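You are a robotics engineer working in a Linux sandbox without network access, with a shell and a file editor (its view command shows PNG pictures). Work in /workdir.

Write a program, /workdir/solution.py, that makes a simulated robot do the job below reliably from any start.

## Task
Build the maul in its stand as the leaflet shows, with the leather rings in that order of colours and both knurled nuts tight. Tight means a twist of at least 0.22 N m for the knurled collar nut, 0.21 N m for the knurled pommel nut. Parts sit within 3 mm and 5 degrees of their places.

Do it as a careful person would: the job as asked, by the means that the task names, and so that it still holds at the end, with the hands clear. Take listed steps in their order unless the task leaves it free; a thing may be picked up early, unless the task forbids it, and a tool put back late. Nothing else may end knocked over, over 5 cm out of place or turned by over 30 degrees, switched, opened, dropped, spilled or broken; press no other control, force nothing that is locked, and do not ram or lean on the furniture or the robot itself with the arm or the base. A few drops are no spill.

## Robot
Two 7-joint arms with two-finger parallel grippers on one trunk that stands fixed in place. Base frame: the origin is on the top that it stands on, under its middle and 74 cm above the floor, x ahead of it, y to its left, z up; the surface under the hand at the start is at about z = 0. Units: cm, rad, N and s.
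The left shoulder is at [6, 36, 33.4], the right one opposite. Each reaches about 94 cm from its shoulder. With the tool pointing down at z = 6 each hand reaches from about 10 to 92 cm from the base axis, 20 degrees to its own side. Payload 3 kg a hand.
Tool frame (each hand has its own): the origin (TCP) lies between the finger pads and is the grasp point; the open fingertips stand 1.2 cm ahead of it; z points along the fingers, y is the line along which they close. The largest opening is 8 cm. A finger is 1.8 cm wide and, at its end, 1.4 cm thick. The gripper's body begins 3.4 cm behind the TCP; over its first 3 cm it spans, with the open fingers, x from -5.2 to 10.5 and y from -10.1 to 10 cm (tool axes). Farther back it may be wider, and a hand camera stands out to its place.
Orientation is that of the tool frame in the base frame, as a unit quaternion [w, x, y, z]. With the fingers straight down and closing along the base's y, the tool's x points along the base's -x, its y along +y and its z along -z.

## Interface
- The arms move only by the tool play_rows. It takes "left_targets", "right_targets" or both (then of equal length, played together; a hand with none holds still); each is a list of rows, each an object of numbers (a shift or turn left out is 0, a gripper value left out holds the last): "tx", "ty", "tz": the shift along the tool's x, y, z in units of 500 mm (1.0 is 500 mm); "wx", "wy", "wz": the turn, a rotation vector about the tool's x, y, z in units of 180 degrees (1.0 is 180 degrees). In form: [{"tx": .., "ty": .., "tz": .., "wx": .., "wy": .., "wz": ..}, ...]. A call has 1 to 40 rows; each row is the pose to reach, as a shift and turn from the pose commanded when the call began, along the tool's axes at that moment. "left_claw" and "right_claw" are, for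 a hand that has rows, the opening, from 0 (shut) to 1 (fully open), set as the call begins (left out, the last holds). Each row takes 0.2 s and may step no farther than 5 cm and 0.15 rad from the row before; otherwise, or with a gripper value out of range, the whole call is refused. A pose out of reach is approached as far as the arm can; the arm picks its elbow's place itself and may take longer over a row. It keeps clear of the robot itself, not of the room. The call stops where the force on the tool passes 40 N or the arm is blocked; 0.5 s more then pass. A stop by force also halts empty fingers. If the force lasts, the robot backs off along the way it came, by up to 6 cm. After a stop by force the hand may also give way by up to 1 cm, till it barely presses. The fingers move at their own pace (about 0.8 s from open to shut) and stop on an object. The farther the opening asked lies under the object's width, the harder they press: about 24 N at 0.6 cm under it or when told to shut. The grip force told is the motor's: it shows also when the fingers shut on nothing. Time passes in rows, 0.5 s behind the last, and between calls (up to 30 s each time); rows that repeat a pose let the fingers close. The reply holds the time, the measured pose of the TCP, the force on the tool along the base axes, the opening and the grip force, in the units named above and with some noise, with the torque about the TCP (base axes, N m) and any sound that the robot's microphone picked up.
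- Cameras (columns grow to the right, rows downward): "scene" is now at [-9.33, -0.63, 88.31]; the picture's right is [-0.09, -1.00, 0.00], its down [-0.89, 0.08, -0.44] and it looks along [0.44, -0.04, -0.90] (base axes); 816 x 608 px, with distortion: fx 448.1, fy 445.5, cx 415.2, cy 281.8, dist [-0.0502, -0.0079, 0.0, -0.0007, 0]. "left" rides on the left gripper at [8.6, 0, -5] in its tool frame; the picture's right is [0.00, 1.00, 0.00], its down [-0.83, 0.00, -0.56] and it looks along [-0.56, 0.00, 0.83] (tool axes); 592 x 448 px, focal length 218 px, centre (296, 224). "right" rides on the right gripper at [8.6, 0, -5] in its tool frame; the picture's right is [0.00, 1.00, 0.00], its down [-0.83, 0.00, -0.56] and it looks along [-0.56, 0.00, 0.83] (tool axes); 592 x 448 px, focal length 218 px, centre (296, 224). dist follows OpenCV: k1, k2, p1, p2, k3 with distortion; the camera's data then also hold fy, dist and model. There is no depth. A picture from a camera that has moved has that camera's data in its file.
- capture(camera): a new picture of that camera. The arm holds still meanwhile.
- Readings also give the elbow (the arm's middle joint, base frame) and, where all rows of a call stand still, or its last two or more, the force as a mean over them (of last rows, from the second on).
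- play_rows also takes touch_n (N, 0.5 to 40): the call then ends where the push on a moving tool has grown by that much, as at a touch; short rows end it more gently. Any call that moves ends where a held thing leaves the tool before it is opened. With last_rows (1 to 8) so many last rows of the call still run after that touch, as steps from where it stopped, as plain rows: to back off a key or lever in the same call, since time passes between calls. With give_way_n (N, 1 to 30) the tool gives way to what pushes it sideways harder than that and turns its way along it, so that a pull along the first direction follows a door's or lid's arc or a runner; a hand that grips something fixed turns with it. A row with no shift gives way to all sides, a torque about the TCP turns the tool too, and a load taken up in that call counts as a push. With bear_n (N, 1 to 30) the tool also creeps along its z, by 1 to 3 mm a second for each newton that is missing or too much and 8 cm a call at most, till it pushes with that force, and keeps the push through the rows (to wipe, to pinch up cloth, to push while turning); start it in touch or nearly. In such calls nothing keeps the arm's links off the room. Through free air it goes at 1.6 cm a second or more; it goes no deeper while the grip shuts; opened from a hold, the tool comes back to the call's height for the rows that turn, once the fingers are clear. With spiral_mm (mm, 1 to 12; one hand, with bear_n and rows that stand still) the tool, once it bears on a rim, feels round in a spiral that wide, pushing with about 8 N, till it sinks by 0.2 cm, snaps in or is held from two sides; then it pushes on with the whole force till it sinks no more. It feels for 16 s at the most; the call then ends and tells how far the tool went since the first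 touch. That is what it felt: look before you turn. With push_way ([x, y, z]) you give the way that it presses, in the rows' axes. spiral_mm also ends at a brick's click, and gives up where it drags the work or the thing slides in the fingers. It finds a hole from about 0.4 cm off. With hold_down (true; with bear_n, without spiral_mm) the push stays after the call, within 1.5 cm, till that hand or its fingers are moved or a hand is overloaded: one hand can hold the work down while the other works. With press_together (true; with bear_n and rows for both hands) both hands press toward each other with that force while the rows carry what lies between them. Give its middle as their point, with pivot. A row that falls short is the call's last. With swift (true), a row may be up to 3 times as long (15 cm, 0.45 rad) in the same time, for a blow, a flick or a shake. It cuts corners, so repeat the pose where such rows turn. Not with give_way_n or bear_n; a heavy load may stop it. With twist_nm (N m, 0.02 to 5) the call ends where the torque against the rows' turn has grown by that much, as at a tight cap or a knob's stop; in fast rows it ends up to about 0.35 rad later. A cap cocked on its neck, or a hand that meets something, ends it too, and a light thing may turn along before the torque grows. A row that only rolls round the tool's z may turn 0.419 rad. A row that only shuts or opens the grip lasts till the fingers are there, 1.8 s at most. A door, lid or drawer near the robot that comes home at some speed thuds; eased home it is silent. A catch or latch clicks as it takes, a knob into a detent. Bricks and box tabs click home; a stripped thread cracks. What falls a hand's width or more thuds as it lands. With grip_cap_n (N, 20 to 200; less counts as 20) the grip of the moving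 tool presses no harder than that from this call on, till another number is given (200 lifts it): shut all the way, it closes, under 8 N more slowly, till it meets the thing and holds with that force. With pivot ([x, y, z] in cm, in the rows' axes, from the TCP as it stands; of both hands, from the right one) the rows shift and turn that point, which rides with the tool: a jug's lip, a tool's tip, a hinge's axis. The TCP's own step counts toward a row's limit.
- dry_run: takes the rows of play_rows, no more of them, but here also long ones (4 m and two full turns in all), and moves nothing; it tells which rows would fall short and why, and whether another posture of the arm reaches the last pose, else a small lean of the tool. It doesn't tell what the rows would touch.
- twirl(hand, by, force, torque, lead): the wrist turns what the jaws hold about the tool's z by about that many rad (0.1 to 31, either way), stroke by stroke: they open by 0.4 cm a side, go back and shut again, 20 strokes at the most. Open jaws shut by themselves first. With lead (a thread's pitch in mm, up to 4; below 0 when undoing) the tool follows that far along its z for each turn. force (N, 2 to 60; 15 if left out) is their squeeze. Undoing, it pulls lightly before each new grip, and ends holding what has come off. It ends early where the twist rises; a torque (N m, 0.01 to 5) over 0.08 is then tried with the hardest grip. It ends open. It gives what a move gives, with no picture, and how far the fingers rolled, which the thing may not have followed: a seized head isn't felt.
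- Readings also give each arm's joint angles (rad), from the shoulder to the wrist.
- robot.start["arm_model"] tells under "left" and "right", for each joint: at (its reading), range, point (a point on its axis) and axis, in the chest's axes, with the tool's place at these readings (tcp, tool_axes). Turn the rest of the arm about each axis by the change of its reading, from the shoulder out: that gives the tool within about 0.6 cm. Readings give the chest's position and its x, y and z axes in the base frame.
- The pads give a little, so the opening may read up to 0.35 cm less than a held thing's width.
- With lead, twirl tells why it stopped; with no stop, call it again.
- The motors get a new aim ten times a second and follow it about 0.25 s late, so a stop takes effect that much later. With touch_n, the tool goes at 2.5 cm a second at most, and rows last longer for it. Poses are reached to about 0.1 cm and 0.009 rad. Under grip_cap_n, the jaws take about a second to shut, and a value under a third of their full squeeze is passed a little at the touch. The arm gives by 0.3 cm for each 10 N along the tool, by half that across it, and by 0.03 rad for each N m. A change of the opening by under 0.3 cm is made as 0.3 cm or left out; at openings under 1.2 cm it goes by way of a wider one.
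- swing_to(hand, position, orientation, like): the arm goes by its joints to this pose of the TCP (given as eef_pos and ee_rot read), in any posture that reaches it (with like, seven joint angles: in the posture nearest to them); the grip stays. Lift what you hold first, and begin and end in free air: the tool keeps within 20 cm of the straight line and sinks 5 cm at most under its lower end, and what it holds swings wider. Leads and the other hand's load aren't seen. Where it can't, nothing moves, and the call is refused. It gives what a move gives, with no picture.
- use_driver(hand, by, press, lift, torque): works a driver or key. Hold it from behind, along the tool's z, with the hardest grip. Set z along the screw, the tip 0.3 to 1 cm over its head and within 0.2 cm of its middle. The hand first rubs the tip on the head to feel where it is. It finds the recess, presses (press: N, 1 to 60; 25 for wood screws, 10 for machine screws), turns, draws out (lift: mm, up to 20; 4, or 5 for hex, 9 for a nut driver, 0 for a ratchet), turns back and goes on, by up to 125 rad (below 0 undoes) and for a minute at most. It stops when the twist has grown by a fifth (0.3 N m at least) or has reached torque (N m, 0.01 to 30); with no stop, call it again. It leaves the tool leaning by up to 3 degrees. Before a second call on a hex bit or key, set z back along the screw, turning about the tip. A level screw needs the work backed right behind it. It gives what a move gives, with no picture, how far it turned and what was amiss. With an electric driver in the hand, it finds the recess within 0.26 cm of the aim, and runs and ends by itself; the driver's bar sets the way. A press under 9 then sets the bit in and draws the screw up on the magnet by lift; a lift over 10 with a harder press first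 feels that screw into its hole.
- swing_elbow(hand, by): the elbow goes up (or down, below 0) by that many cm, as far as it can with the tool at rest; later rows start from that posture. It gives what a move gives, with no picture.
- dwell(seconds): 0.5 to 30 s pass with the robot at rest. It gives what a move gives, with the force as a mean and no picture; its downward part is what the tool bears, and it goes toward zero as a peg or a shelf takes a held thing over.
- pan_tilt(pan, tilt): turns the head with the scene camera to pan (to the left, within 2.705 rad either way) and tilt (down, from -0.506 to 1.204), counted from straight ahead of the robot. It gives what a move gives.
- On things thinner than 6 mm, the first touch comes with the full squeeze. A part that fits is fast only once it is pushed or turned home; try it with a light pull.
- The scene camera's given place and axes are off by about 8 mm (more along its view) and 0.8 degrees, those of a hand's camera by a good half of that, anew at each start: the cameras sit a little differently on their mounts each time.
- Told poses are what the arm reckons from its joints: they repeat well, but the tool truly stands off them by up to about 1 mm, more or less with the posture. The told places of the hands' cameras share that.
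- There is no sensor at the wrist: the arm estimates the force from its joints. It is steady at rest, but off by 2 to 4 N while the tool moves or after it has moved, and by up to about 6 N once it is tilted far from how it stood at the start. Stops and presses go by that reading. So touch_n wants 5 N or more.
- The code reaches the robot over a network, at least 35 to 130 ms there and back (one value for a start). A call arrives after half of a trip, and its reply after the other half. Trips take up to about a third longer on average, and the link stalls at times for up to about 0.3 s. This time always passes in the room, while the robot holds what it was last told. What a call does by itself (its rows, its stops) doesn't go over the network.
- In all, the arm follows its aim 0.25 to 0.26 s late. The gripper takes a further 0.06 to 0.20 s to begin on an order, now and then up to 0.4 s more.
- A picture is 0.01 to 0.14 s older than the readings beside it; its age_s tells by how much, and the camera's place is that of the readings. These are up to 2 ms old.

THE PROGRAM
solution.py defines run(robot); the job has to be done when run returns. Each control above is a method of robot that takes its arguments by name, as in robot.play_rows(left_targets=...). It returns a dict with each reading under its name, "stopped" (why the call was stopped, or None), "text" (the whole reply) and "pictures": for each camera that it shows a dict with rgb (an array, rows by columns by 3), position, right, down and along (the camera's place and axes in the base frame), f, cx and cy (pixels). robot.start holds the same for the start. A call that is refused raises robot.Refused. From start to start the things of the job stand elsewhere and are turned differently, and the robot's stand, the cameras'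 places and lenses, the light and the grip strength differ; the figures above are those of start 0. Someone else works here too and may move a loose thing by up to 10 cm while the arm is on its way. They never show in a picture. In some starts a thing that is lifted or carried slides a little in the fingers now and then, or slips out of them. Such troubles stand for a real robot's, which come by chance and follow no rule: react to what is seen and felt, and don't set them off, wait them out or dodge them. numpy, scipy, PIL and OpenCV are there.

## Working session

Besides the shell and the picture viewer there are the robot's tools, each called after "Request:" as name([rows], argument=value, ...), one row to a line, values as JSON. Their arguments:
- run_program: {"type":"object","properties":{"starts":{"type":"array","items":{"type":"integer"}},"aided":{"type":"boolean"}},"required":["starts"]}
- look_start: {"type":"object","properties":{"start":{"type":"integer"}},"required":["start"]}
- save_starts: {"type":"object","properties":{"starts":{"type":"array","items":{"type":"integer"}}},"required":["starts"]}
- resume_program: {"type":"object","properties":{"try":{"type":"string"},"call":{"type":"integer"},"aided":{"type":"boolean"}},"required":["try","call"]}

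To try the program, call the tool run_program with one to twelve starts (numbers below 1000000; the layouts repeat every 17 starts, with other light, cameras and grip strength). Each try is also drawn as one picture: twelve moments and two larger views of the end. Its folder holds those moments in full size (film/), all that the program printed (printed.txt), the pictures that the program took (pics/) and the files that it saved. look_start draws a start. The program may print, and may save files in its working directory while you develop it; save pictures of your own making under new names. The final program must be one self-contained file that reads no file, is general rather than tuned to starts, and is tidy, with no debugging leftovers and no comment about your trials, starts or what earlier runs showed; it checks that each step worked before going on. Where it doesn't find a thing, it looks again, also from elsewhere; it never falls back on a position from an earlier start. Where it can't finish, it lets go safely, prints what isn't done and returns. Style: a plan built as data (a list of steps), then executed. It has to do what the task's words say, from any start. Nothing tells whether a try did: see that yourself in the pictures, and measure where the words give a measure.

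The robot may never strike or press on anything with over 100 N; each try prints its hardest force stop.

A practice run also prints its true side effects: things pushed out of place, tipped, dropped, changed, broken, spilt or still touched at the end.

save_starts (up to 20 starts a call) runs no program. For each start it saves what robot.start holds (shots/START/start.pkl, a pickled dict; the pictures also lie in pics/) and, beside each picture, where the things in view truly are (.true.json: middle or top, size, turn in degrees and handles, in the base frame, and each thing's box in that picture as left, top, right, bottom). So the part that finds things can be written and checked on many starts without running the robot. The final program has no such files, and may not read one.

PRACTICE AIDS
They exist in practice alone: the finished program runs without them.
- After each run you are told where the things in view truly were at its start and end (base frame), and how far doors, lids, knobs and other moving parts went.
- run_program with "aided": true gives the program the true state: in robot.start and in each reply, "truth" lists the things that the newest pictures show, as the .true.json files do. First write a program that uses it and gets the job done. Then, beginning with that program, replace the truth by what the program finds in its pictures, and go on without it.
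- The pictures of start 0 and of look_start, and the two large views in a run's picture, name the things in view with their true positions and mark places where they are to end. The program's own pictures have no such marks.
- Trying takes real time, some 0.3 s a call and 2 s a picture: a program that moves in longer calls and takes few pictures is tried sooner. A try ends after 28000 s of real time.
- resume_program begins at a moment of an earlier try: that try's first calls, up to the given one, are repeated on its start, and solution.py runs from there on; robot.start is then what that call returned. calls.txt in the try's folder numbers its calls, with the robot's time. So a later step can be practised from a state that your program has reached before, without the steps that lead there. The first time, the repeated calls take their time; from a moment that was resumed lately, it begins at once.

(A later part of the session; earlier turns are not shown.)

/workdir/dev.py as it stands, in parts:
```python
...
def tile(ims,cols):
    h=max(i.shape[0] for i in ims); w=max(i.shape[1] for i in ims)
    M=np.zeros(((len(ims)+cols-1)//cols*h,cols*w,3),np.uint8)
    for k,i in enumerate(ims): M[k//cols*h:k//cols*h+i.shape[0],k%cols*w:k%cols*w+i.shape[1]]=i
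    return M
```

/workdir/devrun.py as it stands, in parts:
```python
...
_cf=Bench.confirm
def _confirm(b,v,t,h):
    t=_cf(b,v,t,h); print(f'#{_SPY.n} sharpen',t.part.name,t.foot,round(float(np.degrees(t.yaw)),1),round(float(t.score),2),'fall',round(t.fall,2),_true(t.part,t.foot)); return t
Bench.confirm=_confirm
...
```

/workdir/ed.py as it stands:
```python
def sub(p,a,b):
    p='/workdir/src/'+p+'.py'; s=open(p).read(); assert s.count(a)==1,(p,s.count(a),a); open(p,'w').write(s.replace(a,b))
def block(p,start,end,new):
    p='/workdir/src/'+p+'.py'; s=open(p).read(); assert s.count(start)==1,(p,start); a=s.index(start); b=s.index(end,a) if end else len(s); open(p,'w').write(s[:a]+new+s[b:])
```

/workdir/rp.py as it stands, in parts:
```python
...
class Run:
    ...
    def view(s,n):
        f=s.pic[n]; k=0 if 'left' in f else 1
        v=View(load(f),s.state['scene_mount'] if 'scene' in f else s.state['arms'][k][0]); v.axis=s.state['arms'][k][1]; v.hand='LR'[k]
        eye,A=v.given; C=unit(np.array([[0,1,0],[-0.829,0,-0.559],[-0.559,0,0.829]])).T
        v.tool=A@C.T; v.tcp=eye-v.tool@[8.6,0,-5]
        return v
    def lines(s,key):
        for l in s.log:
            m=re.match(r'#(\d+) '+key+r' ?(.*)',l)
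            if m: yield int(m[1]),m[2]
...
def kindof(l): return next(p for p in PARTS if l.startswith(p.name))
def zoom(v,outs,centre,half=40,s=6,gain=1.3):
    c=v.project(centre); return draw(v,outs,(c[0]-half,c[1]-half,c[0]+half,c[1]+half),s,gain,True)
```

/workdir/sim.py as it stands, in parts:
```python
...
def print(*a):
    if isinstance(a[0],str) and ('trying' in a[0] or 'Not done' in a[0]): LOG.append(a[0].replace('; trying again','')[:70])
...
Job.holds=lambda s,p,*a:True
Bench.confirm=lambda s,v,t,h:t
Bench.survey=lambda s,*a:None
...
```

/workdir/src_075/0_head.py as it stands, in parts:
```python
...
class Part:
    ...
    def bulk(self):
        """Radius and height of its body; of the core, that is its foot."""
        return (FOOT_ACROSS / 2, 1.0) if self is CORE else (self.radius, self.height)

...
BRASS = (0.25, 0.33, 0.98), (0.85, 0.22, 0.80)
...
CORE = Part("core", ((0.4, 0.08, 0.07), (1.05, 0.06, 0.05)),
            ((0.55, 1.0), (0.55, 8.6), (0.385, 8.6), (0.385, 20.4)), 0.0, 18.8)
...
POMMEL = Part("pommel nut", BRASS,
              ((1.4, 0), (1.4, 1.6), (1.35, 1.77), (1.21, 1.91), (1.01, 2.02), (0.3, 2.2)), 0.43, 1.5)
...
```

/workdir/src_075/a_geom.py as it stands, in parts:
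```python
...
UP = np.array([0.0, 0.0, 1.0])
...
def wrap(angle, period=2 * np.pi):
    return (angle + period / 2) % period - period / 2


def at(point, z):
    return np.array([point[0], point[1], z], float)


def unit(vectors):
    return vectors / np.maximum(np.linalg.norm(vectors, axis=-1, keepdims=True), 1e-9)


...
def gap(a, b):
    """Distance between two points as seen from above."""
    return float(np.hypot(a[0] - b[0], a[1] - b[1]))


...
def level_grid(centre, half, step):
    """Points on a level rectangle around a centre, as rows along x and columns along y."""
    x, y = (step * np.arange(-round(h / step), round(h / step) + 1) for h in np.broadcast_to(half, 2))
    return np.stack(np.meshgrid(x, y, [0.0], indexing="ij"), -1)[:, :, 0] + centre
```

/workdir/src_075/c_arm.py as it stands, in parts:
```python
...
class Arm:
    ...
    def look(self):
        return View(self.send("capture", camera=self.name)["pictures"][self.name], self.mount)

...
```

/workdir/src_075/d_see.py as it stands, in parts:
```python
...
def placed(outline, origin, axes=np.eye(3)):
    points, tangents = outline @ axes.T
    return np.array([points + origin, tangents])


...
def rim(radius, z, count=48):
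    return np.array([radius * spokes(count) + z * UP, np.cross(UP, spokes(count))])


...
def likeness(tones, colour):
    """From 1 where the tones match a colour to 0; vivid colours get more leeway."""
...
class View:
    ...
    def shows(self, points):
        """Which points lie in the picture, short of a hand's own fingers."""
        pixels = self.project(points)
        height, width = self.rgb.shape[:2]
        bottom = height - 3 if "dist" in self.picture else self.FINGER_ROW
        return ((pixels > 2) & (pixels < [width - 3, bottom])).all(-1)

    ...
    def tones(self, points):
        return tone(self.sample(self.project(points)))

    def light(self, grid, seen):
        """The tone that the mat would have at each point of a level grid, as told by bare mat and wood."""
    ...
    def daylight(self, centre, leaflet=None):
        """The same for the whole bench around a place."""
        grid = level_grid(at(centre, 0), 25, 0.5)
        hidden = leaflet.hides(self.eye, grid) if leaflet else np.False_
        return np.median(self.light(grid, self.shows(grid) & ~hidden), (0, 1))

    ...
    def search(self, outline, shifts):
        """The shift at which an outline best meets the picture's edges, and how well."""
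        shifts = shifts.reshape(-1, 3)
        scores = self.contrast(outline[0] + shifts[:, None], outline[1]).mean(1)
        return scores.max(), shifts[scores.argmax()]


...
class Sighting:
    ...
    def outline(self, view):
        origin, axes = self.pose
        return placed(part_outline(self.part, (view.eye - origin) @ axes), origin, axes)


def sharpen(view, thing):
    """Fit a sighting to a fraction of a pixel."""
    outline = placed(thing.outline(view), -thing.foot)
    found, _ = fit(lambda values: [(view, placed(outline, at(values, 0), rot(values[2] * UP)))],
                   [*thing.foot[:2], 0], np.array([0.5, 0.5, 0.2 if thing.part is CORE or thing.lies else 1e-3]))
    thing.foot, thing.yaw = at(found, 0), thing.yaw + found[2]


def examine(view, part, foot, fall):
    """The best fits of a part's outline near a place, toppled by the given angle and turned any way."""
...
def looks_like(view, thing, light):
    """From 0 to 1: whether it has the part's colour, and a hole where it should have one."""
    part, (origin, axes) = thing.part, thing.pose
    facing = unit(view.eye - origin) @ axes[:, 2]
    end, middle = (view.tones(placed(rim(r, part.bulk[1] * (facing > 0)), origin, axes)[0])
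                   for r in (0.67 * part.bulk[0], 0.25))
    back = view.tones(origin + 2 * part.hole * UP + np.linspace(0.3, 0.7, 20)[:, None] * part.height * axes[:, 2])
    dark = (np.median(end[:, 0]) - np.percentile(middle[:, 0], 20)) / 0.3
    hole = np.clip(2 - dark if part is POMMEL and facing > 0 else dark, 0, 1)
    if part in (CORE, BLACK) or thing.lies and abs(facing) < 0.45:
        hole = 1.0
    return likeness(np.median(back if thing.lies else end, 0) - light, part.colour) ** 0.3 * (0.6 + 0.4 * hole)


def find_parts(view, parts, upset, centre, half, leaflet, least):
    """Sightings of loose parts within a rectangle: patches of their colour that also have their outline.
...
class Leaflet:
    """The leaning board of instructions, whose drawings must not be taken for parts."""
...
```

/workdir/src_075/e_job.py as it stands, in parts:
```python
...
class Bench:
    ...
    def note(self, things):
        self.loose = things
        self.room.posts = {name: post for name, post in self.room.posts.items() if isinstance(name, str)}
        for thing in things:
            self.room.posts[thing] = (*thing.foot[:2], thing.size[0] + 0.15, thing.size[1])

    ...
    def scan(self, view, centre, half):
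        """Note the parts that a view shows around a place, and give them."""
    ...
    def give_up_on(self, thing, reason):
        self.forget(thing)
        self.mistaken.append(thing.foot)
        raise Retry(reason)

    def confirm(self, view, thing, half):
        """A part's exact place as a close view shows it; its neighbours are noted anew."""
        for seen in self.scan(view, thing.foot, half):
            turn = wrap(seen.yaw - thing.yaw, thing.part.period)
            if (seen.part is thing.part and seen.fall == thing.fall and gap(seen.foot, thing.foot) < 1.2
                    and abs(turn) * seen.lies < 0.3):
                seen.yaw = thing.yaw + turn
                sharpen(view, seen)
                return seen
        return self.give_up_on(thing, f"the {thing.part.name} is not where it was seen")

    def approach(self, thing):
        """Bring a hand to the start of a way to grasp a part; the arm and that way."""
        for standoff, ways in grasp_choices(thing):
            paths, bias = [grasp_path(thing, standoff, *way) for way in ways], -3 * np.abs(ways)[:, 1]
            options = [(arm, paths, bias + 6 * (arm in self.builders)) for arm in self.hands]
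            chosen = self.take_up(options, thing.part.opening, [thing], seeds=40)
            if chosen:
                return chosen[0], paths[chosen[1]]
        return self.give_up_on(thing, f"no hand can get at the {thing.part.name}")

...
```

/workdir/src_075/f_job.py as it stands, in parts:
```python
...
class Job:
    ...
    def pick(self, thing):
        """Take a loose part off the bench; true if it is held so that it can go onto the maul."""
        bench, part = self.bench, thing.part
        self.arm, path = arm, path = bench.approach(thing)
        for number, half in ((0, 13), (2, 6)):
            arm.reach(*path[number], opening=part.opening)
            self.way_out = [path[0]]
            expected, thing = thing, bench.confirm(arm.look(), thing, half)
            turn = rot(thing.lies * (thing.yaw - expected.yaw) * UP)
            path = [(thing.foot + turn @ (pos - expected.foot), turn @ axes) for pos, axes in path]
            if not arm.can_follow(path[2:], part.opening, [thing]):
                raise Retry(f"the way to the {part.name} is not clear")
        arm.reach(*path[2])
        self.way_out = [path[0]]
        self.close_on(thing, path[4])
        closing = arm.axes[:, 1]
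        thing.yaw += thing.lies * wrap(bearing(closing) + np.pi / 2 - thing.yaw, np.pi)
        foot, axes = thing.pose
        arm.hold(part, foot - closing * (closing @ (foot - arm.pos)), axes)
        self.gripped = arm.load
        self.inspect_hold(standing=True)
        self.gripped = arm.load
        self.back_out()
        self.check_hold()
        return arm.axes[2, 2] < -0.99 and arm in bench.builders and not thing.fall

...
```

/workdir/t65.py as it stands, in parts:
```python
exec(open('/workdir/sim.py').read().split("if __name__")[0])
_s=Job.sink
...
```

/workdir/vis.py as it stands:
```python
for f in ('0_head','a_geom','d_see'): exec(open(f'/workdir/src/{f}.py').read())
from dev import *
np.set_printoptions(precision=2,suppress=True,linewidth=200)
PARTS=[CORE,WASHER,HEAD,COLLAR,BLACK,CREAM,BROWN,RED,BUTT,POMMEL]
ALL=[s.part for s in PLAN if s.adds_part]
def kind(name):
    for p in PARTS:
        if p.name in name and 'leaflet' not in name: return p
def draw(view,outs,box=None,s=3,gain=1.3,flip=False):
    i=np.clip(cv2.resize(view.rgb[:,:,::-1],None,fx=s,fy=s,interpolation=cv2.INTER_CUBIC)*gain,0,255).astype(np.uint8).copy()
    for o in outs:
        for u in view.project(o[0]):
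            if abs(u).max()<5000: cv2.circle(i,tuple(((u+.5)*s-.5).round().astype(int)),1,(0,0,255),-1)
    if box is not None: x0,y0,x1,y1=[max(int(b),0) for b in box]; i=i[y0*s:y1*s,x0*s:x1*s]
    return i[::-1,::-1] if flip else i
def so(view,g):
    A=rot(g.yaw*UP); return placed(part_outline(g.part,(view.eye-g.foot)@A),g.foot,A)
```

```bash
cd /workdir && cat > t69.py <<'E'
from rp import *
R=Run('075_start321'); L=Leaflet(*R.state['leaflet']); p=np.array([23.9,38.6,0]); ims=[]
for k in sorted(R.pic):
    v=R.view(k)
    if k>600 and np.linalg.norm(v.eye-p)<30 and v.shows(p+UP) and len(ims)<8:
        s=Sighting(POMMEL,p.copy(),0); e=examine(v,POMMEL,p,0.0)[0]
        grid=level_grid(p,13,0.25); light=v.light(grid,v.shows(grid))[52,52]
        top=v.tones(placed(rim(0.67*1.4,2.2),e.foot)[0])
        print(k,v.hand,round(np.linalg.norm(v.eye-p)),'edge',round(float(e.score),2),e.foot[:2].round(1),'look',round(float(looks_like(v,e,light)),2),'tone',(np.median(top,0)-light).round(2),'light',light.round(2),[round(float(x.score),2) for x in find_parts(v,[POMMEL],[],p,13,L,0.1) if gap(x.foot,p)<2])
        ims.append(zoom(v,[e.outline(v)],p+UP,40,3,1.0))
cv2.imwrite('v/a.png',tile([cv2.resize(np.ascontiguousarray(i),(220,220)) for i in ims],4))
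E
OMP_NUM_THREADS=1 python3 t69.py 2>&1 | cut -c1-200 | tail -9
```

```text
615 R 17 edge 0.7 [24.  38.5] look 0.93 tone [0.42 0.3  0.77] light [ 4.14 -0.09 -0.05] [0.65]
618 R 15 edge 0.69 [24.  38.5] look 0.68 tone [0.5  0.29 0.56] light [ 4.02 -0.09 -0.05] [0.48]
671 R 17 edge 0.7 [24.  38.5] look 0.91 tone [0.43 0.3  0.76] light [ 4.1  -0.09 -0.05] [0.65]
674 R 15 edge 0.66 [24.  38.5] look 0.63 tone [0.48 0.3  0.53] light [ 4.05 -0.09 -0.05] [0.43]
686 L 18 edge 0.77 [24.  38.7] look 0.99 tone [0.17 0.33 0.97] light [ 4.35 -0.06 -0.03] [0.77]
698 R 17 edge 0.68 [24.1 38.5] look 0.92 tone [0.42 0.3  0.77] light [ 4.13 -0.09 -0.05] [0.63]
701 R 15 edge 0.67 [24.1 38.5] look 0.71 tone [0.49 0.29 0.58] light [ 4.16 -0.09 -0.05] [0.45]
755 R 17 edge 0.7 [24.  38.5] look 0.91 tone [0.5  0.29 0.73] light [ 4.14 -0.09 -0.05] [0.63]
```

View /workdir/v/a.png

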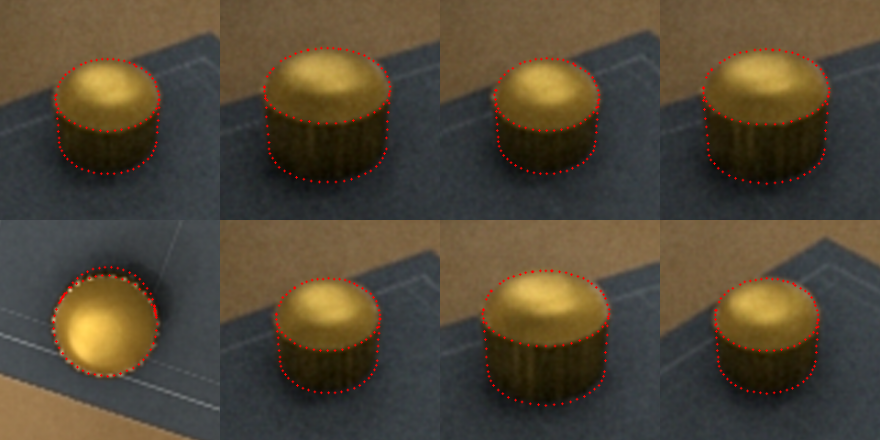

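```bash
cd /workdir && cat > t70.py <<'E'
from rp import *
for name,p,k0 in (('075_start321',(23.9,38.6,0),600),('057_start216',(22.5,42.3,0),500),('075_start420',(22.5,42.3,0),500)):
  R=Run(name); p=np.array(p); c=0
  for k in sorted(R.pic):
    v=R.view(k)
    if k>k0 and np.linalg.norm(v.eye-p)<22 and v.shows(p+UP) and c<5:
        e=examine(v,POMMEL,p,0.0)[0]
        if e.score<0.45: continue
        c+=1; grid=level_grid(p,13,0.25); light=v.light(grid,v.shows(grid))[52,52]; out=[]
        for r,z in ((0.94,2.2),(0.94,2.04),(0.94,1.7),(0.6,2.1)):
            t=np.median(v.tones(placed(rim(r,z),e.foot)[0]),0)-light; out.append(f'{t[2]:.2f}/{likeness(t,BRASS)**.3:.2f}')
        print(name[-3:],k,v.hand,'elev',round(np.degrees(np.arcsin(unit(v.eye-p-2*UP)[2]))),'edge',round(float(e.score),2),*out)
E
OMP_NUM_THREADS=1 python3 t70.py 2>&1 | cut -c1-200 | tail -14; awk -F'[# ]' '($2>=668 && $2<=700) || ($2>=735 && $2<=760)' runs/075_start424/log.txt | grep -v "STATE\|find_parts \[\]" | cut -c1-190 | head -16; awk -F'[# ]' '($2>=548 && $2<=560)' runs/075_start315/log.txt | grep -v "STATE\|find_parts \[\]" | cut -c1-190 | head -5
```

```text
321 615 R elev 39 edge 0.7 0.77/0.93 0.87/0.99 0.94/1.00 0.81/0.99
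321 618 R elev 30 edge 0.69 0.56/0.68 0.75/0.92 0.93/1.00 0.75/0.97
321 671 R elev 39 edge 0.7 0.76/0.91 0.85/0.98 0.95/1.00 0.85/0.99
321 674 R elev 30 edge 0.66 0.52/0.62 0.77/0.94 0.93/1.00 0.76/0.98
321 686 L elev 75 edge 0.77 0.97/0.99 0.96/0.99 0.98/0.99 0.92/1.00
216 549 R elev 26 edge 0.72 0.53/0.62 0.71/0.88 0.92/1.00 0.62/0.85
216 597 R elev 78 edge 0.74 0.97/1.00 0.97/1.00 0.96/1.00 0.94/1.00
216 603 R elev 87 edge 0.78 0.98/0.99 0.97/0.99 0.96/0.99 0.95/1.00
216 606 R elev 78 edge 0.75 0.97/0.98 0.97/0.98 0.98/0.99 0.97/0.98
420 568 R elev 39 edge 0.72 0.81/0.96 0.87/0.98 0.98/1.00 0.84/0.99
420 571 R elev 30 edge 0.71 0.62/0.77 0.81/0.96 0.91/0.99 0.76/0.98
#668 find_held black leather ring foot [13.47 19.7   0.  ] intool [-0.12  0.08  1.36] lean [-0.1  0.2] yaw -0.0 
#670 find_held black leather ring foot [13.42 19.65 13.54] intool [-0.1   0.07  1.33] lean [-0.8  0.2] yaw 0.0 
#674 find_held black leather ring foot [39.11 28.48 11.91] intool [-0.14  0.09  1.37] lean [1.  0.2] yaw -29.8 
#675 1078.0 play_ r [39.07, 28.29, 3.95] F [2.3, -2.8, 1.7] w 0.0 heard: thud stopped in row 4 (right hand): the held thing left the tool; the commanded pose is now the measured one
#680 find_parts [('black', [39.1, 28.1], 0.82, 0.0, 0.0), ('black', [1.9, -4.0], 0.63, 1.58, 1.6)]
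#686 find_parts [('black', [39.1, 28.1], 0.82, 0.0, 0.0), ('black', [23.5, 19.3], 0.48, 2.19, 1.6)]
#686 sharpen black leather ring [39.1  28.09  0.  ] -0.0 0.82 fall 0.0 
#689 find_parts [('black', [39.1, 28.0], 0.74, 0.0, 0.0)]
#689 sharpen black leather ring [39.04 28.07  0.  ] 0.0 0.74 fall 0.0 
#694 find_held black leather ring foot [39.04 28.01  0.  ] intool [-0.07  0.02  1.4 ] lean [2.1 0.2] yaw -0.0 
#698 find_held black leather ring foot [36.07 44.45 24.06] intool [-0.   -0.01  1.35] lean [-0.7  0.2] yaw -60.1 
#698 find_axis [-0.07  0.08  0.  ]
#700 1113.2 play_ l [36.03, 44.49, 20.01] F [-0.8, 0.9, 1.8] w 3.08 stopped in row 15 (left hand): the force on the tool changed by as much as was asked; the commanded pose now lies on the r
#739 find_held pommel nut foot [42.96 70.53  0.  ] intool [-0.12 -0.03  1.52] lean [ 0.6 -0.1] yaw 0.0 
#744 find_held pommel nut foot [35.72 44.36 23.62] intool [-0.38 -0.13  1.71] lean [10.5 -0.1] yaw -89.3 
#746 find_held pommel nut foot [36.   44.37 23.72] intool [-0.15  0.03  1.63] lean [ 1.9 -0.1] yaw -89.8 
#551 sits_at cream leather ring 17.6 True 
#555 sharpen black leather ring [30.2  15.91  0.  ] -0.0 0.83 fall 0.0 
#558 sharpen black leather ring [30.13 15.91  0.  ] 0.0 0.74 fall 0.0 
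#560 REFUSED swing_to {'position': [30.13, 15.91, 14.85], 'orientation': [0.0, 0.71, 0.71, 0.0], 'like': [1.89, -1.5, -1.48, 2.86, -1.47, 1.53, 0.03]} it found no way there; nothing moved
```

```bash
cd /workdir
python3 - <<'E'
from ed import sub, block
sub('d_see','''    end, middle = (view.tones(placed(rim(r, part.bulk[1] * (facing > 0)), origin, axes)[0])
                   for r in (0.67 * part.bulk[0], 0.25))
''','''    face, domed = part.bulk[1] * (facing > 0), part is POMMEL and facing > 0
    end, middle = (view.tones(placed(ring, origin, axes)[0])
                   for ring in (rim(0.67 * part.bulk[0], face - 0.5 * domed), rim(0.25, face)))
''')
sub('d_see','2 - dark if part is POMMEL and facing > 0 else dark','2 - dark if domed else dark')
block('e_job','    def confirm(self','    def approach','''    def confirm(self, view, thing, half, known=False):
        """A part's exact place as a close view shows it; its neighbours are noted anew.

        Of a part that is already known from close up, the outline will do, whatever the light does to its colour."""
        sightings = self.scan(view, thing.foot, half)
        if known:
            sightings += [seen for seen in examine(view, thing.part, thing.foot, thing.fall) if seen.score > 0.6]
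        for seen in sightings:
            turn = wrap(seen.yaw - thing.yaw, thing.part.period)
            if (seen.part is thing.part and seen.fall == thing.fall and gap(seen.foot, thing.foot) < 1.2
                    and abs(turn) * seen.lies < 0.3):
                seen.yaw = thing.yaw + turn
                sharpen(view, seen)
                self.note([seen] + [other for other in self.loose if gap(other.foot, seen.foot) > 2.6])
                return seen
        return self.give_up_on(thing, f"the {thing.part.name} is not where it was seen")

''')
sub('f_job','bench.confirm(arm.look(), thing, half)','bench.confirm(arm.look(), thing, half, known=number > 0)')
s=open('/workdir/devrun.py').read().replace("def _confirm(b,v,t,h):\n    t=_cf(b,v,t,h)","def _confirm(b,v,t,h,**k):\n    t=_cf(b,v,t,h,**k)"); open('/workdir/devrun.py','w').write(s)
s=open('/workdir/sim.py').read().replace("Bench.confirm=lambda s,v,t,h:t","Bench.confirm=lambda s,v,t,h,**k:t"); open('/workdir/sim.py','w').write(s)
E
OMP_NUM_THREADS=1 python3 t69.py 2>&1 | sed 's/tone.*light \[[^]]*\]//' | cut -c1-100 | tail -8
cat > t71.py <<'E'
# outline score on an emptied place vs. on the part, in the second close view; and pommel 'sits' colour
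from rp import *
on,off,sit=[],[],[]
for name in ('075_start307','075_start418','075_start424','075_start420'):
    R=Run(name); L=Leaflet(*R.state['leaflet'])
    for k,l in R.lines('sharpen'):
        v=R.view(k); part=kindof(l); p=np.array([float(x) for x in re.search(r'\[(.*?)\]',l)[1].split()])
        if v.tcp[2]-part.grip>6 or part is CORE: continue
        on.append(examine(v,part,p,0.0)[0].score)
        q=p+6*unit(np.cross(UP,v.eye-p))
        if v.shows(q+UP): off.append(examine(v,part,q,0.0)[0].score)
    for k,l in R.lines('sits_at'):
        if l.startswith('pommel'): v=R.view(k); sit.append(round(float(looks_like(v,Sighting(POMMEL,at(v.axis,21.05),1),v.daylight(v.axis,L))),2))
print('on',np.percentile(on,[0,10,50]).round(2),'off',np.percentile(off,[50,90,100]).round(2),'pommel on rod',sit)
E
OMP_NUM_THREADS=1 python3 t71.py 2>&1 | tail -2
```

```text
615 R 17 edge 0.7 [24.  38.5] look 1.0  [0.7]
618 R 15 edge 0.69 [24.  38.5] look 1.0  [0.69]
671 R 17 edge 0.7 [24.  38.5] look 1.0  [0.7]
674 R 15 edge 0.66 [24.  38.5] look 1.0  [0.66]
686 L 18 edge 0.77 [24.  38.7] look 0.99  [0.76]
698 R 17 edge 0.68 [24.1 38.5] look 1.0  [0.68]
701 R 15 edge 0.67 [24.1 38.5] look 1.0  [0.67]
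755 R 17 edge 0.7 [24.  38.5] look 1.0  [0.7]
on [0.7  0.72 0.78] off [0.19 0.3  0.42] pommel on rod [0.99, 0.99, 0.13, 0.11, 0.95, 0.99]
```

```bash
cd /workdir && grep -n "sits_at pommel\|has slid" runs/075_start424/log.txt | cut -c1-200 | head -20; awk 'length>120' src/*.py | head; diff -r src src_075 | head -80; wc -l src/*.py
```

```text
268:the pommel nut has slid in the fingers; trying again
273:#758 sits_at pommel nut 21.05 False 
275:#760 sits_at pommel nut 21.05 False 
285:#782 sits_at pommel nut 21.05 True 
diff -r src/d_see.py src_075/d_see.py
265,267c265,266
<     face, domed = part.bulk[1] * (facing > 0), part is POMMEL and facing > 0
<     end, middle = (view.tones(placed(ring, origin, axes)[0])
<                    for ring in (rim(0.67 * part.bulk[0], face - 0.5 * domed), rim(0.25, face)))
---
>     end, middle = (view.tones(placed(rim(r, part.bulk[1] * (facing > 0)), origin, axes)[0])
>                    for r in (0.67 * part.bulk[0], 0.25))
270c269
<     hole = np.clip(2 - dark if domed else dark, 0, 1)
---
>     hole = np.clip(2 - dark if part is POMMEL and facing > 0 else dark, 0, 1)
diff -r src/e_job.py src_075/e_job.py
271,278c271,273
<     def confirm(self, view, thing, half, known=False):
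<         """A part's exact place as a close view shows it; its neighbours are noted anew.
< 
<         Of a part that is already known from close up, the outline will do, whatever the light does to its colour."""
<         sightings = self.scan(view, thing.foot, half)
<         if known:
<             sightings += [seen for seen in examine(view, thing.part, thing.foot, thing.fall) if seen.score > 0.6]
<         for seen in sightings:
---
>     def confirm(self, view, thing, half):
>         """A part's exact place as a close view shows it; its neighbours are noted anew."""
>         for seen in self.scan(view, thing.foot, half):
284d278
<                 self.note([seen] + [other for other in self.loose if gap(other.foot, seen.foot) > 2.6])
diff -r src/f_job.py src_075/f_job.py
82c82
<             expected, thing = thing, bench.confirm(arm.look(), thing, half, known=number > 0)
---
>             expected, thing = thing, bench.confirm(arm.look(), thing, half)
  129 src/0_head.py
   59 src/a_geom.py
  156 src/b_kin.py
  238 src/c_arm.py
  460 src/d_see.py
  321 src/e_job.py
  400 src/f_job.py
    7 src/g_run.py
 1770 total
```

```bash
cd /workdir && cat src/0_head.py src/f_job.py src/g_run.py
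```

```text
"""Builds the stacked leather maul in its stand. Lengths are in cm, angles in rad."""

from dataclasses import dataclass
from itertools import dropwhile, islice, product

import cv2
import numpy as np
from scipy.ndimage import maximum_filter
from scipy.optimize import least_squares
from scipy.sparse.csgraph import dijkstra
from scipy.spatial.transform import Rotation

# ---------------------------------------------------------------- the parts and the plan


@dataclass(frozen=True)
class Part:
    name: str
    colour: tuple
    profile: tuple  # (radius, height) pairs from the foot upward
    hole: float     # radius of its bore
    grip: float     # height of the grasp point over the foot

    @property
    def radius(self):
        return max(radius for radius, _ in self.profile)

    @property
    def height(self):
        return self.profile[-1][1]

    @property
    def bulk(self):
        """Radius and height of its body; of the core, that is its foot."""
        return (FOOT_ACROSS / 2, 1.0) if self is CORE else (self.radius, self.height)

    @property
    def falls(self):
        """The angles at which it can come to rest when it has toppled."""
        return [np.pi / 2 + 0.068 * (self is CORE)] + [np.pi] * (self in (COLLAR, POMMEL))

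    @property
    def period(self):
        """The turn after which it looks the same, lying on its side."""
        return np.pi if len(self.profile) == 2 else 2 * np.pi

    @property
    def play(self):
        """The angle by which it can cock on the rod."""
        bore, length = 2 * self.hole, self.height - 0.2
        return np.arccos(2 * CORE.profile[-1][0] / np.hypot(bore, length)) - np.arctan2(length, bore)

    @property
    def opening(self):
        """An opening of the fingers that clears it."""
        return max(2 * self.radius + 1.4, 3.5)


@dataclass(frozen=True)
class Step:
    action: str
    part: Part = None
    seat: float = 0.0     # height at which the part's foot is to end
    guided: bool = False  # the part is too heavy, and its way too long, to let it slide down the rod
    twist: float = 0.0    # N m that count as tight
    pitch: float = 0.0

    @property
    def adds_part(self):
        return self.action in ("insert", "thread")

    @property
    def top(self):
        """How high the stack on the rod reaches after it."""
        return self.seat + self.part.bulk[1]

    def __str__(self):
        return self.action.replace("_", " ") + (f" ({self.part.name})" if self.part else "")


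def leather_ring(shade, *colour):
    return Part(shade + " leather ring", colour, ((1.6, 0), (1.6, 1.0)), 0.43, 1.35)


# A tone is lightness, red over green and green over blue, as log ratios to the bench's mat.
# A colour is a pair of tones: plain, and with the light glancing off it.
MAT = (0, 0, 0), (0.05, 0, 0)
PAPER = (0.8, 0.10, 0.09), (1.2, 0.10, 0.09)
BRASS = (0.25, 0.33, 0.98), (0.85, 0.22, 0.80)
WOOD_TONE = 0.38, 0.30, 0.45
USUAL_LIGHT = 4.2, -0.05, 0.02  # the mat's own tone in a picture with no colour cast

CORE = Part("core", ((0.4, 0.08, 0.07), (1.05, 0.06, 0.05)),
            ((0.55, 1.0), (0.55, 8.6), (0.385, 8.6), (0.385, 20.4)), 0.0, 18.8)
WASHER = Part("brass washer", BRASS, ((2.4, 0), (2.4, 0.8)), 0.62, 1.35)
HEAD = Part("nylon head", ((0.75, 0.10, 0.10), (1.1, 0.08, 0.07)), ((2.6, 0), (2.6, 6.0)), 0.62, 5.2)
COLLAR = Part("collar nut", BRASS, ((1.88, 0), (1.88, 1.05), (1.65, 1.6)), 0.62, 1.35)
BLACK = leather_ring("black", (-0.66, 0.11, 0.09), (-0.25, 0.08, 0.04))
CREAM = leather_ring("cream", (0.55, 0.17, 0.28), (0.72, 0.15, 0.22))
BROWN = leather_ring("brown", (-0.23, 0.55, 0.46), (0.08, 0.39, 0.22))
RED = leather_ring("red", (-0.32, 1.04, 0.13), (0.06, 0.66, 0.05))
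BUTT = Part("butt plate", ((0.7, 0.08, 0.05), (1.05, 0.07, 0.03)), ((1.7, 0), (1.7, 0.8)), 0.43, 1.35)
POMMEL = Part("pommel nut", BRASS,
              ((1.4, 0), (1.4, 1.6), (1.35, 1.77), (1.21, 1.91), (1.01, 2.02), (0.3, 2.2)), 0.43, 1.5)

PLAN = [
    Step("look_around"),
    Step("make_room"),
    Step("insert", CORE, 1.2),
    Step("thread", WASHER, 2.2, guided=True),
    Step("thread", HEAD, 3.0, guided=True),
    Step("thread", COLLAR, 10.05, guided=True),
    Step("tighten_from_the_side", COLLAR, 9.0, twist=0.22, pitch=0.175),
    Step("thread", BLACK, 10.6),
    Step("thread", CREAM, 11.6),
    Step("thread", BROWN, 12.6),
    Step("thread", BROWN, 13.6),
    Step("thread", RED, 14.6),
    Step("thread", BROWN, 15.6),
    Step("thread", BROWN, 16.6),
    Step("thread", CREAM, 17.6),
    Step("thread", BLACK, 18.6),
    Step("thread", BUTT, 19.6),
    Step("thread", POMMEL, 21.05),
    Step("tighten_from_above", POMMEL, 20.4, twist=0.21, pitch=0.125),
]

FOOT_ACROSS, SOCKET_ACROSS, SOCKET_TOP, ROD_TIP = 3.4, 3.48, 2.0, 21.6



# ---------------------------------------------------------------- the job

SEARCH = np.array([(0, 0), (0, 0), (1, 0), (-1, 0), (0, 1), (0, -1)])


class Job:
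    """Carries out the steps of the plan and recovers from what goes wrong."""

    def __init__(self, robot):
        self.bench = Bench(robot)
        self.arm = None      # the arm at work
        self.way_out = []    # poses that lead its hand back into free air
        self.gripped = None  # its load as it lay in the fingers when they had just shut
        self.offered = None  # the last step whose part got as far as the stand

    # Holding a part

    def holds(self, part, excess=np.inf):
        """Whether the fingers stand as far apart as the part is wide, and by no more than the excess farther."""
        width = 2 * part.profile[-1 if part is CORE else 0][0]
        return -0.35 < self.arm.width - width < excess

    def check_hold(self):
        if not self.holds(self.gripped.part):
            raise Retry(f"the {self.gripped.part.name} has slipped out of the fingers")

    def inspect_hold(self, standing=False):
        """Look how the held part lies in the fingers now; gives the view."""
        arm, part = self.arm, self.gripped.part
        view = arm.look()
        self.check_hold()
        arm.load = self.gripped
        arm.hold(part, *find_held(view, part, *arm.load_pose, arm.pos, arm.axes, standing))
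        return view

    def stand_upright(self, target, twist=0.0):
        """Bring the held part's foot to a target, with the part plumb and twisted about its axis."""
        arm, (foot, axes) = self.arm, self.arm.load_pose
        turn = rot(twist * UP) @ righting(axes[:, 2])
        arm.reach(target + turn @ (arm.aim[0] - foot), turn @ arm.aim[1])

    def sink(self, lowest, force, pace=0.4):
        """Sink the held part till it meets something; the height that its foot reaches."""
        arm = self.arm
        arm.line(arm.aim[0] + (lowest - arm.load_pose[0][2]) * UP, pace=pace, touch_n=force)
        self.check_hold()
        return arm.load_pose[0][2]

    def lower(self, target, lowest, force, pace=0.4):
        """The same, after bringing its foot to a target."""
        self.arm.reach(target - self.arm.axes @ self.arm.load.foot)
        return self.sink(lowest, force, pace)

    def let_go(self):
        self.arm.grip(self.arm.load.part.opening)
        self.arm.load = None

    def back_out(self):
        while self.way_out:
            self.arm.line(*self.way_out.pop())

    def close_on(self, thing, grasp):
        arm, part = self.arm, thing.part
        self.bench.upset.add(part)
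        if not arm.line(*grasp, pace=0.5, touch_n=7):
            self.bench.give_up_on(thing, f"the fingers met something on their way to the {part.name}")
        arm.grip(0)
        if not self.holds(part, 1.0 if thing.lies else 0.2):
            arm.grip(part.opening)
            self.bench.give_up_on(thing, f"the fingers missed the {part.name}")
        self.bench.forget(thing)

    def pick(self, thing):
        """Take a loose part off the bench; true if it is held so that it can go onto the maul."""
        bench, part = self.bench, thing.part
        self.arm, path = arm, path = bench.approach(thing)
        for number, half in ((0, 13), (2, 6)):
            arm.reach(*path[number], opening=part.opening)
            self.way_out = [path[0]]
            expected, thing = thing, bench.confirm(arm.look(), thing, half, known=number > 0)
            turn = rot(thing.lies * (thing.yaw - expected.yaw) * UP)
            path = [(thing.foot + turn @ (pos - expected.foot), turn @ axes) for pos, axes in path]
            if not arm.can_follow(path[2:], part.opening, [thing]):
                raise Retry(f"the way to the {part.name} is not clear")
        arm.reach(*path[2])
        self.way_out = [path[0]]
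        self.close_on(thing, path[4])
        closing = arm.axes[:, 1]
        thing.yaw += thing.lies * wrap(bearing(closing) + np.pi / 2 - thing.yaw, np.pi)
        foot, axes = thing.pose
        arm.hold(part, foot - closing * (closing @ (foot - arm.pos)), axes)
        self.gripped = arm.load
        self.inspect_hold(standing=True)
        self.gripped = arm.load
        self.back_out()
        self.check_hold()
        return arm.axes[2, 2] < -0.99 and arm in bench.builders and not thing.fall

    def put_down(self):
        """Set the held part down on a free spot, as upright as the hand can turn it, to be taken afresh."""
        arm, bench, part = self.arm, self.bench, self.gripped.part
        self.inspect_hold()
        plumb = np.arctan2(-arm.load.axes[0, 2], -arm.load.axes[2, 2])
        tilt = np.clip(plumb, *((-1.1, 0.75) if part is HEAD else (-0.85, 0.5)))
        lean = abs(plumb - tilt)
        rest = part.radius * np.sin(lean) + part.height * max(-np.cos(lean), 0)
        for spot in bench.free_spots(part):
            paths = [[(at(spot, rest + z) - axes @ arm.load.foot, axes) for z in (12, 6, 0.2)]
                     for axes in (tool_axes(yaw, tilt) for yaw in YAWS)]
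            if bench.take_up([(arm, paths, 0)], part.opening):
                break
        else:
            spot, axes = arm.load_pose
            if axes[2, 2] < 0.98 or bench.room.gaps(at(spot, 1)[None], part.radius + 1) < 0:
                raise Retry(f"there is no place to put the {part.name} down")
            lean = rest = 0
        self.way_out = [arm.aim]
        self.inspect_hold()
        if not lean:
            self.stand_upright(at(spot, 2))
        if self.lower(at(spot, rest + 2), rest - 1.3, 6, pace=0.2) < rest - 1.0:
            raise Retry(f"the {part.name} has not met the bench")
        thing = Sighting(part, at(arm.load_pose[0], 0), 1.0)
        self.let_go()
        bench.note(bench.loose + [thing])
        if not lean:
            bench.upset.discard(part)
        self.back_out()
        return thing

    def raise_core(self, thing):
        """Stand the fallen core up on its foot."""
        bench = self.bench
        view = bench.look_down_on(thing.foot + 8 * heading(thing.yaw), bench.hands)
        thing = bench.confirm(view, thing, 8) if view else thing
        self.arm, path = arm, path = bench.approach(thing)
        arm.reach(*path[2], opening=CORE.opening)
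        self.way_out = [path[0]]
        self.close_on(thing, path[4])
        if arm.follow(path[5:-1]):
            self.way_out = [path[-1]]
            arm.line(arm.aim[0] - 1.3 * UP, pace=0.4, touch_n=6)
        arm.grip(CORE.opening)
        self.back_out()
        return Sighting(CORE, thing.foot - FOOT_ACROSS / 2 * heading(thing.yaw), 1.0)

    def fetch(self, part):
        """Get a part into a hand that points straight down, by way of a handier spot if need be."""
        thing = self.bench.locate(part)
        if part is CORE and thing.lies:
            thing = self.raise_core(thing)
            self.bench.note(self.bench.loose + [thing])
        if not (self.pick(thing) or self.pick(self.put_down())):
            raise Retry(f"the {part.name} cannot be taken from straight above")

    def bring(self, step, heights, yaws):
        """Carry the held part over the stand, to the first of the given heights of its foot.

        True if the hand stands so that it can go on to guide the part down the rod."""
        arm, part, self.offered = self.arm, step.part, step
        facing_leaflet = np.maximum(np.cos(yaws), 0)
        for guided in [True] * step.guided + [False]:
            paths = [[(at(arm.axis, z + part.grip), tool_axes(yaw)) for z in heights] for yaw in yaws]
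            for path in paths * guided:
                leaning, (bottom, axes) = guiding_path(arm.load, step.seat, *path[-1])
                path += leaning[3::3] + [(pos, axes) for pos in np.linspace(leaning[-1][0], bottom, 4)]
            chosen = self.bench.take_up([(arm, paths, -facing_leaflet)], part.opening, [*MAUL, "stand"])
            if chosen:
                self.way_out = [paths[chosen[1]][0]]
                return guided
        raise Retry(f"the {arm.name} hand cannot bring the {part.name} over the stand")

    def guide_down(self, step):
        arm = self.arm
        leaning, bottom = guiding_path(arm.load, step.seat, *arm.aim)
        if arm.follow(leaning + leaning[-1:]):
            self.way_out.append(leaning[-1])
            for _ in range(2):
                if arm.pos[2] > bottom[0][2] + 1.5:
                    arm.line(*bottom, pace=0.5, touch_n=9)

    def release(self, step, guided=False):
        """Let the held part go at its place, or on the rod over it, and see that it sits."""
        self.way_out = [(at(self.arm.pos, 26.5), self.arm.aim[1])]
        if guided:
            self.guide_down(step)
        self.let_go()
        self.bench.note_maul(step.top)
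        self.back_out()
        if not sits_at(self.arm.look(), step.part, at(self.arm.axis, step.seat), self.bench.leaflet):
            raise Retry(f"the {step.part.name} is not seen in its place")

    def is_done(self, step):
        """Whether a part that was last held near the stand is in its place after all, as seen from two sides."""
        self.bench.note_maul(step.top)
        for side in (np.pi / 2, -np.pi / 2):
            paths = [[(at(self.bench.stand, 27.5), tool_axes(side + turn))] for turn in np.linspace(-1.2, 1.2, 9)]
            arm, _ = self.bench.take_up([(arm, paths, 0) for arm in self.bench.builders]) or (None, None)
            if arm and sits_at(arm.look(), step.part, at(arm.axis, step.seat), self.bench.leaflet):
                return True
        self.offered = None
        return False

    def close_in_on_nut(self, step, paths_for):
        """Bring an open hand to the start of a way to work a nut; the way's number, or None."""
        chosen = self.bench.take_up([(arm, paths_for(arm), 0) for arm in self.bench.builders], step.part.opening, MAUL)
        if chosen:
            self.arm = chosen[0]
            self.arm.grip(step.part.opening)
            return chosen[1]
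        return None

    def measure_gap(self, step):
        """How high a nut stands over its seat, as seen from the nearest pose on the way out."""
        self.arm.reach(*self.way_out[-1])
        height = find_gap(self.arm.look(), step.part, at(self.arm.axis, step.seat))
        if height is None:
            raise Retry(f"the {step.part.name} is not seen on the rod")
        return height

    def judge_nut(self, step, firm):
        if self.measure_gap(step) > 0.25:
            raise Retry(f"the {step.part.name} has not come down to its seat")
        if not firm:
            print(f"The {step.part.name} is wrung with the hardest grip, but a twist of {step.twist} N m was not felt.")
        self.back_out()

    # The steps

    def look_around(self, step):
        self.bench.prepare()

    def make_room(self, step):
        """Move aside the parts that lie too close to the stand."""
        for _ in self.bench.wanted:
            thing = next(filter(self.bench.will_be_hemmed_in, self.bench.loose), None)
            if thing is None:
                return
            self.pick(thing)
            self.put_down()

    def insert(self, step):
        """Stand the core's hexagonal foot in the socket."""
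        def askew(axes):
            return wrap(bearing(axes[:, 0]) - np.pi / 2, np.pi / 3)

        self.fetch(step.part)
        arm = self.arm
        self.bench.note_maul(0)
        self.bring(step, (11, 6, step.seat), np.arange(6) * np.pi / 3 - askew(tool_axes(0) @ arm.load.axes))
        socket = find_axis(self.inspect_hold(), stand_outline(), arm.axis)
        for nudge in 0.09 * SEARCH:
            above = at(socket[:2] + nudge, SOCKET_TOP + 0.9)
            self.stand_upright(above, -askew(arm.load_pose[1]))
            self.inspect_hold()
            if self.lower(above, step.seat - 0.3, 6) < step.seat + 0.35:
                return self.release(step)
            arm.reach(arm.aim[0] + 1.2 * UP)
            self.inspect_hold()
        raise Retry("the core's foot does not enter the socket")

    def thread(self, step):
        """Pass a part over the tip of the rod, take it down and let it go."""
        part = step.part
        hover = ROD_TIP + 1.0 + (part.grip + 5) * part.radius / (8.6 - part.radius)
        lowest = max(step.seat - 0.2, ROD_TIP - 2.3 - part.grip)
        self.fetch(part)
        guided = self.bring(step, (hover, ROD_TIP, lowest), YAWS)
        arm = self.arm
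        for nudge in 0.15 * SEARCH:
            view, (foot, axes) = self.inspect_hold(), arm.load_pose
            if axes[2, 2] < np.cos(0.12) or gap(foot, arm.pos) > 0.6:
                raise Retry(f"the {part.name} has slid in the fingers")
            tip = find_axis(view, tip_outline(view.eye - arm.axis, ROD_TIP), arm.axis)
            height = self.lower(at(tip[:2] + nudge, ROD_TIP + 0.6), lowest, 5)
            if lowest + 0.8 < height < ROD_TIP - 0.6:
                height = self.sink(lowest, 10)
            if height < min(lowest + 0.8, ROD_TIP - 0.28):
                return self.release(step, guided)
            arm.reach(*self.way_out[0])
        raise Retry(f"the {part.name} does not go over the rod")

    def tighten_from_the_side(self, step):
        """Run a nut with the rod through it down in long strokes, then wring it in short ones until it holds."""
        part, lead = step.part, step.pitch / (2 * np.pi)

        def pose(arm, yaw, turn=0.0, out=0.0, rise=0.0):
            return at(arm.axis - out * heading(yaw), step.seat + 1.7 + rise - turn * lead), tool_axes(yaw - turn, 0.96)

        for span in (2.4, 1.6, 1.0):
            number = self.close_in_on_nut(step, lambda arm: [
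                [pose(arm, yaw, 0, out, 3.5) for out in (9, 4.5, 0)]
                + [pose(arm, yaw, turn) for turn in np.linspace(0, span, 9)] for yaw in YAWS])
            if number is not None:
                break
        else:
            raise Retry(f"no hand can get at the {part.name} on the rod")
        arm, yaw = self.arm, YAWS[number]
        self.way_out = [arm.aim, pose(arm, yaw, rise=3.5)]

        def turn_to(goal, **options):
            now = wrap(yaw - bearing(arm.aim[1][:, 1]) + np.pi / 2 - span / 2) + span / 2
            if abs(goal - now) > 0.01:
                turns = np.linspace(now, goal, int(abs(goal - now) / 0.14) + 2)
                arm.follow([pose(arm, yaw, turn) for turn in [*turns[1:], goal]], **options)

        def stroke(start, turn):
            """Grip at one angle, turn clockwise and open; the twist that the nut held at the end of the turn."""
            turn_to(start)
            arm.grip(0)
            gripped = self.holds(part, 0.2)
            w0 = arm.width  # DEV
            if gripped:
                turn_to(start + turn, twist_nm=0.9)
            loaded = arm.moment[2]
            w1 = arm.width  # DEV
            arm.grip(part.opening)
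            twist = loaded - arm.moment[2]
            print("stroke", round(turn, 2), "twist", round(twist, 2), round(start, 2), w0, w1)  # DEV
            turn_to(0)
            if not gripped:
                raise Retry(f"the fingers missed the {part.name}")
            return twist

        for _ in range(5):
            left = self.measure_gap(step) / lead
            arm.reach(*pose(arm, yaw), pace=1.5)
            strokes = int(np.ceil((left - 3) / span))
            if left < 5.5 or any(stroke(0, (left - 3) / strokes) > step.twist + 0.1 for _ in range(strokes)):
                break
        # The fingers bite best on the rising flank of a knurl, so the short strokes begin at staggered angles.
        wrung = (stroke(count % 4 * 0.13, 0.35) for count in range(60))
        self.judge_nut(step, list(islice((twist for twist in wrung if twist > step.twist + 0.05), 3)))

    def tighten_from_above(self, step):
        """Twirl a cap nut down its thread until the wrist has twice felt more than the twist asked for."""
        part, lead, firm = step.part, step.pitch / (2 * np.pi), 0
        number = self.close_in_on_nut(step, lambda arm: [
            [(at(arm.axis, step.seat + 5), tool_axes(yaw))]
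            + [(at(arm.axis, step.seat + part.grip), tool_axes(yaw - turn)) for turn in np.linspace(0, 2.4, 5)]
            for yaw in YAWS])
        if number is None:
            raise Retry(f"no hand can get at the {part.name} on the rod")
        arm = self.arm
        self.way_out = [arm.aim]
        for _ in range(9):
            height = max(self.measure_gap(step), 0)
            arm.reach(at(arm.axis, step.seat + height + part.grip), pace=1.5)
            try:
                reply = arm.send("twirl", hand=arm.name, by=min(height / lead + 3, 15), force=60,
                                 torque=step.twist + 0.06, lead=10 * step.pitch)
            finally:
                arm.aim = arm.pos, tool_axes(bearing(-arm.axes[:, 0]))
                self.way_out = [(at(arm.axis, step.seat + 5), arm.aim[1])]
            arm.grip(part.opening)
            firm += "twist" in (reply["stopped"] or "")
            if firm == 2:
                break
        self.judge_nut(step, firm)

    # Running the plan

    def recover(self):
        """Get back to free air with empty fingers."""
        self.back_out()
        if self.arm and self.arm.load:
            if self.holds(self.gripped.part):
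                self.put_down()
            else:
                self.arm.load = None
                self.bench.survey([])

    def carry_out(self, step):
        """Try a step until it has worked; false if it keeps failing."""
        for _ in range(12):
            try:
                self.recover()
                if self.offered is not step or not self.is_done(step):
                    getattr(self, step.action)(step)
            except Retry as trouble:
                print(f"{trouble}; trying again")
                continue
            if step.adds_part:
                self.bench.wanted.remove(step.part)
                self.bench.upset.discard(step.part)
            return True
        return False

    def finish(self):
        """Put down whatever is still held and take both hands away."""
        for _ in range(3):
            try:
                self.recover()
                for arm in self.bench.arms:
                    self.bench.park(arm)
                return
            except Retry as trouble:
                print(f"{trouble}; trying again")


def run(robot):
    job = Job(robot)
    undone = list(dropwhile(job.carry_out, PLAN))
    job.finish()
    print("Not done: " + ", ".join(map(str, undone)) if undone else "The maul is built.")
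```

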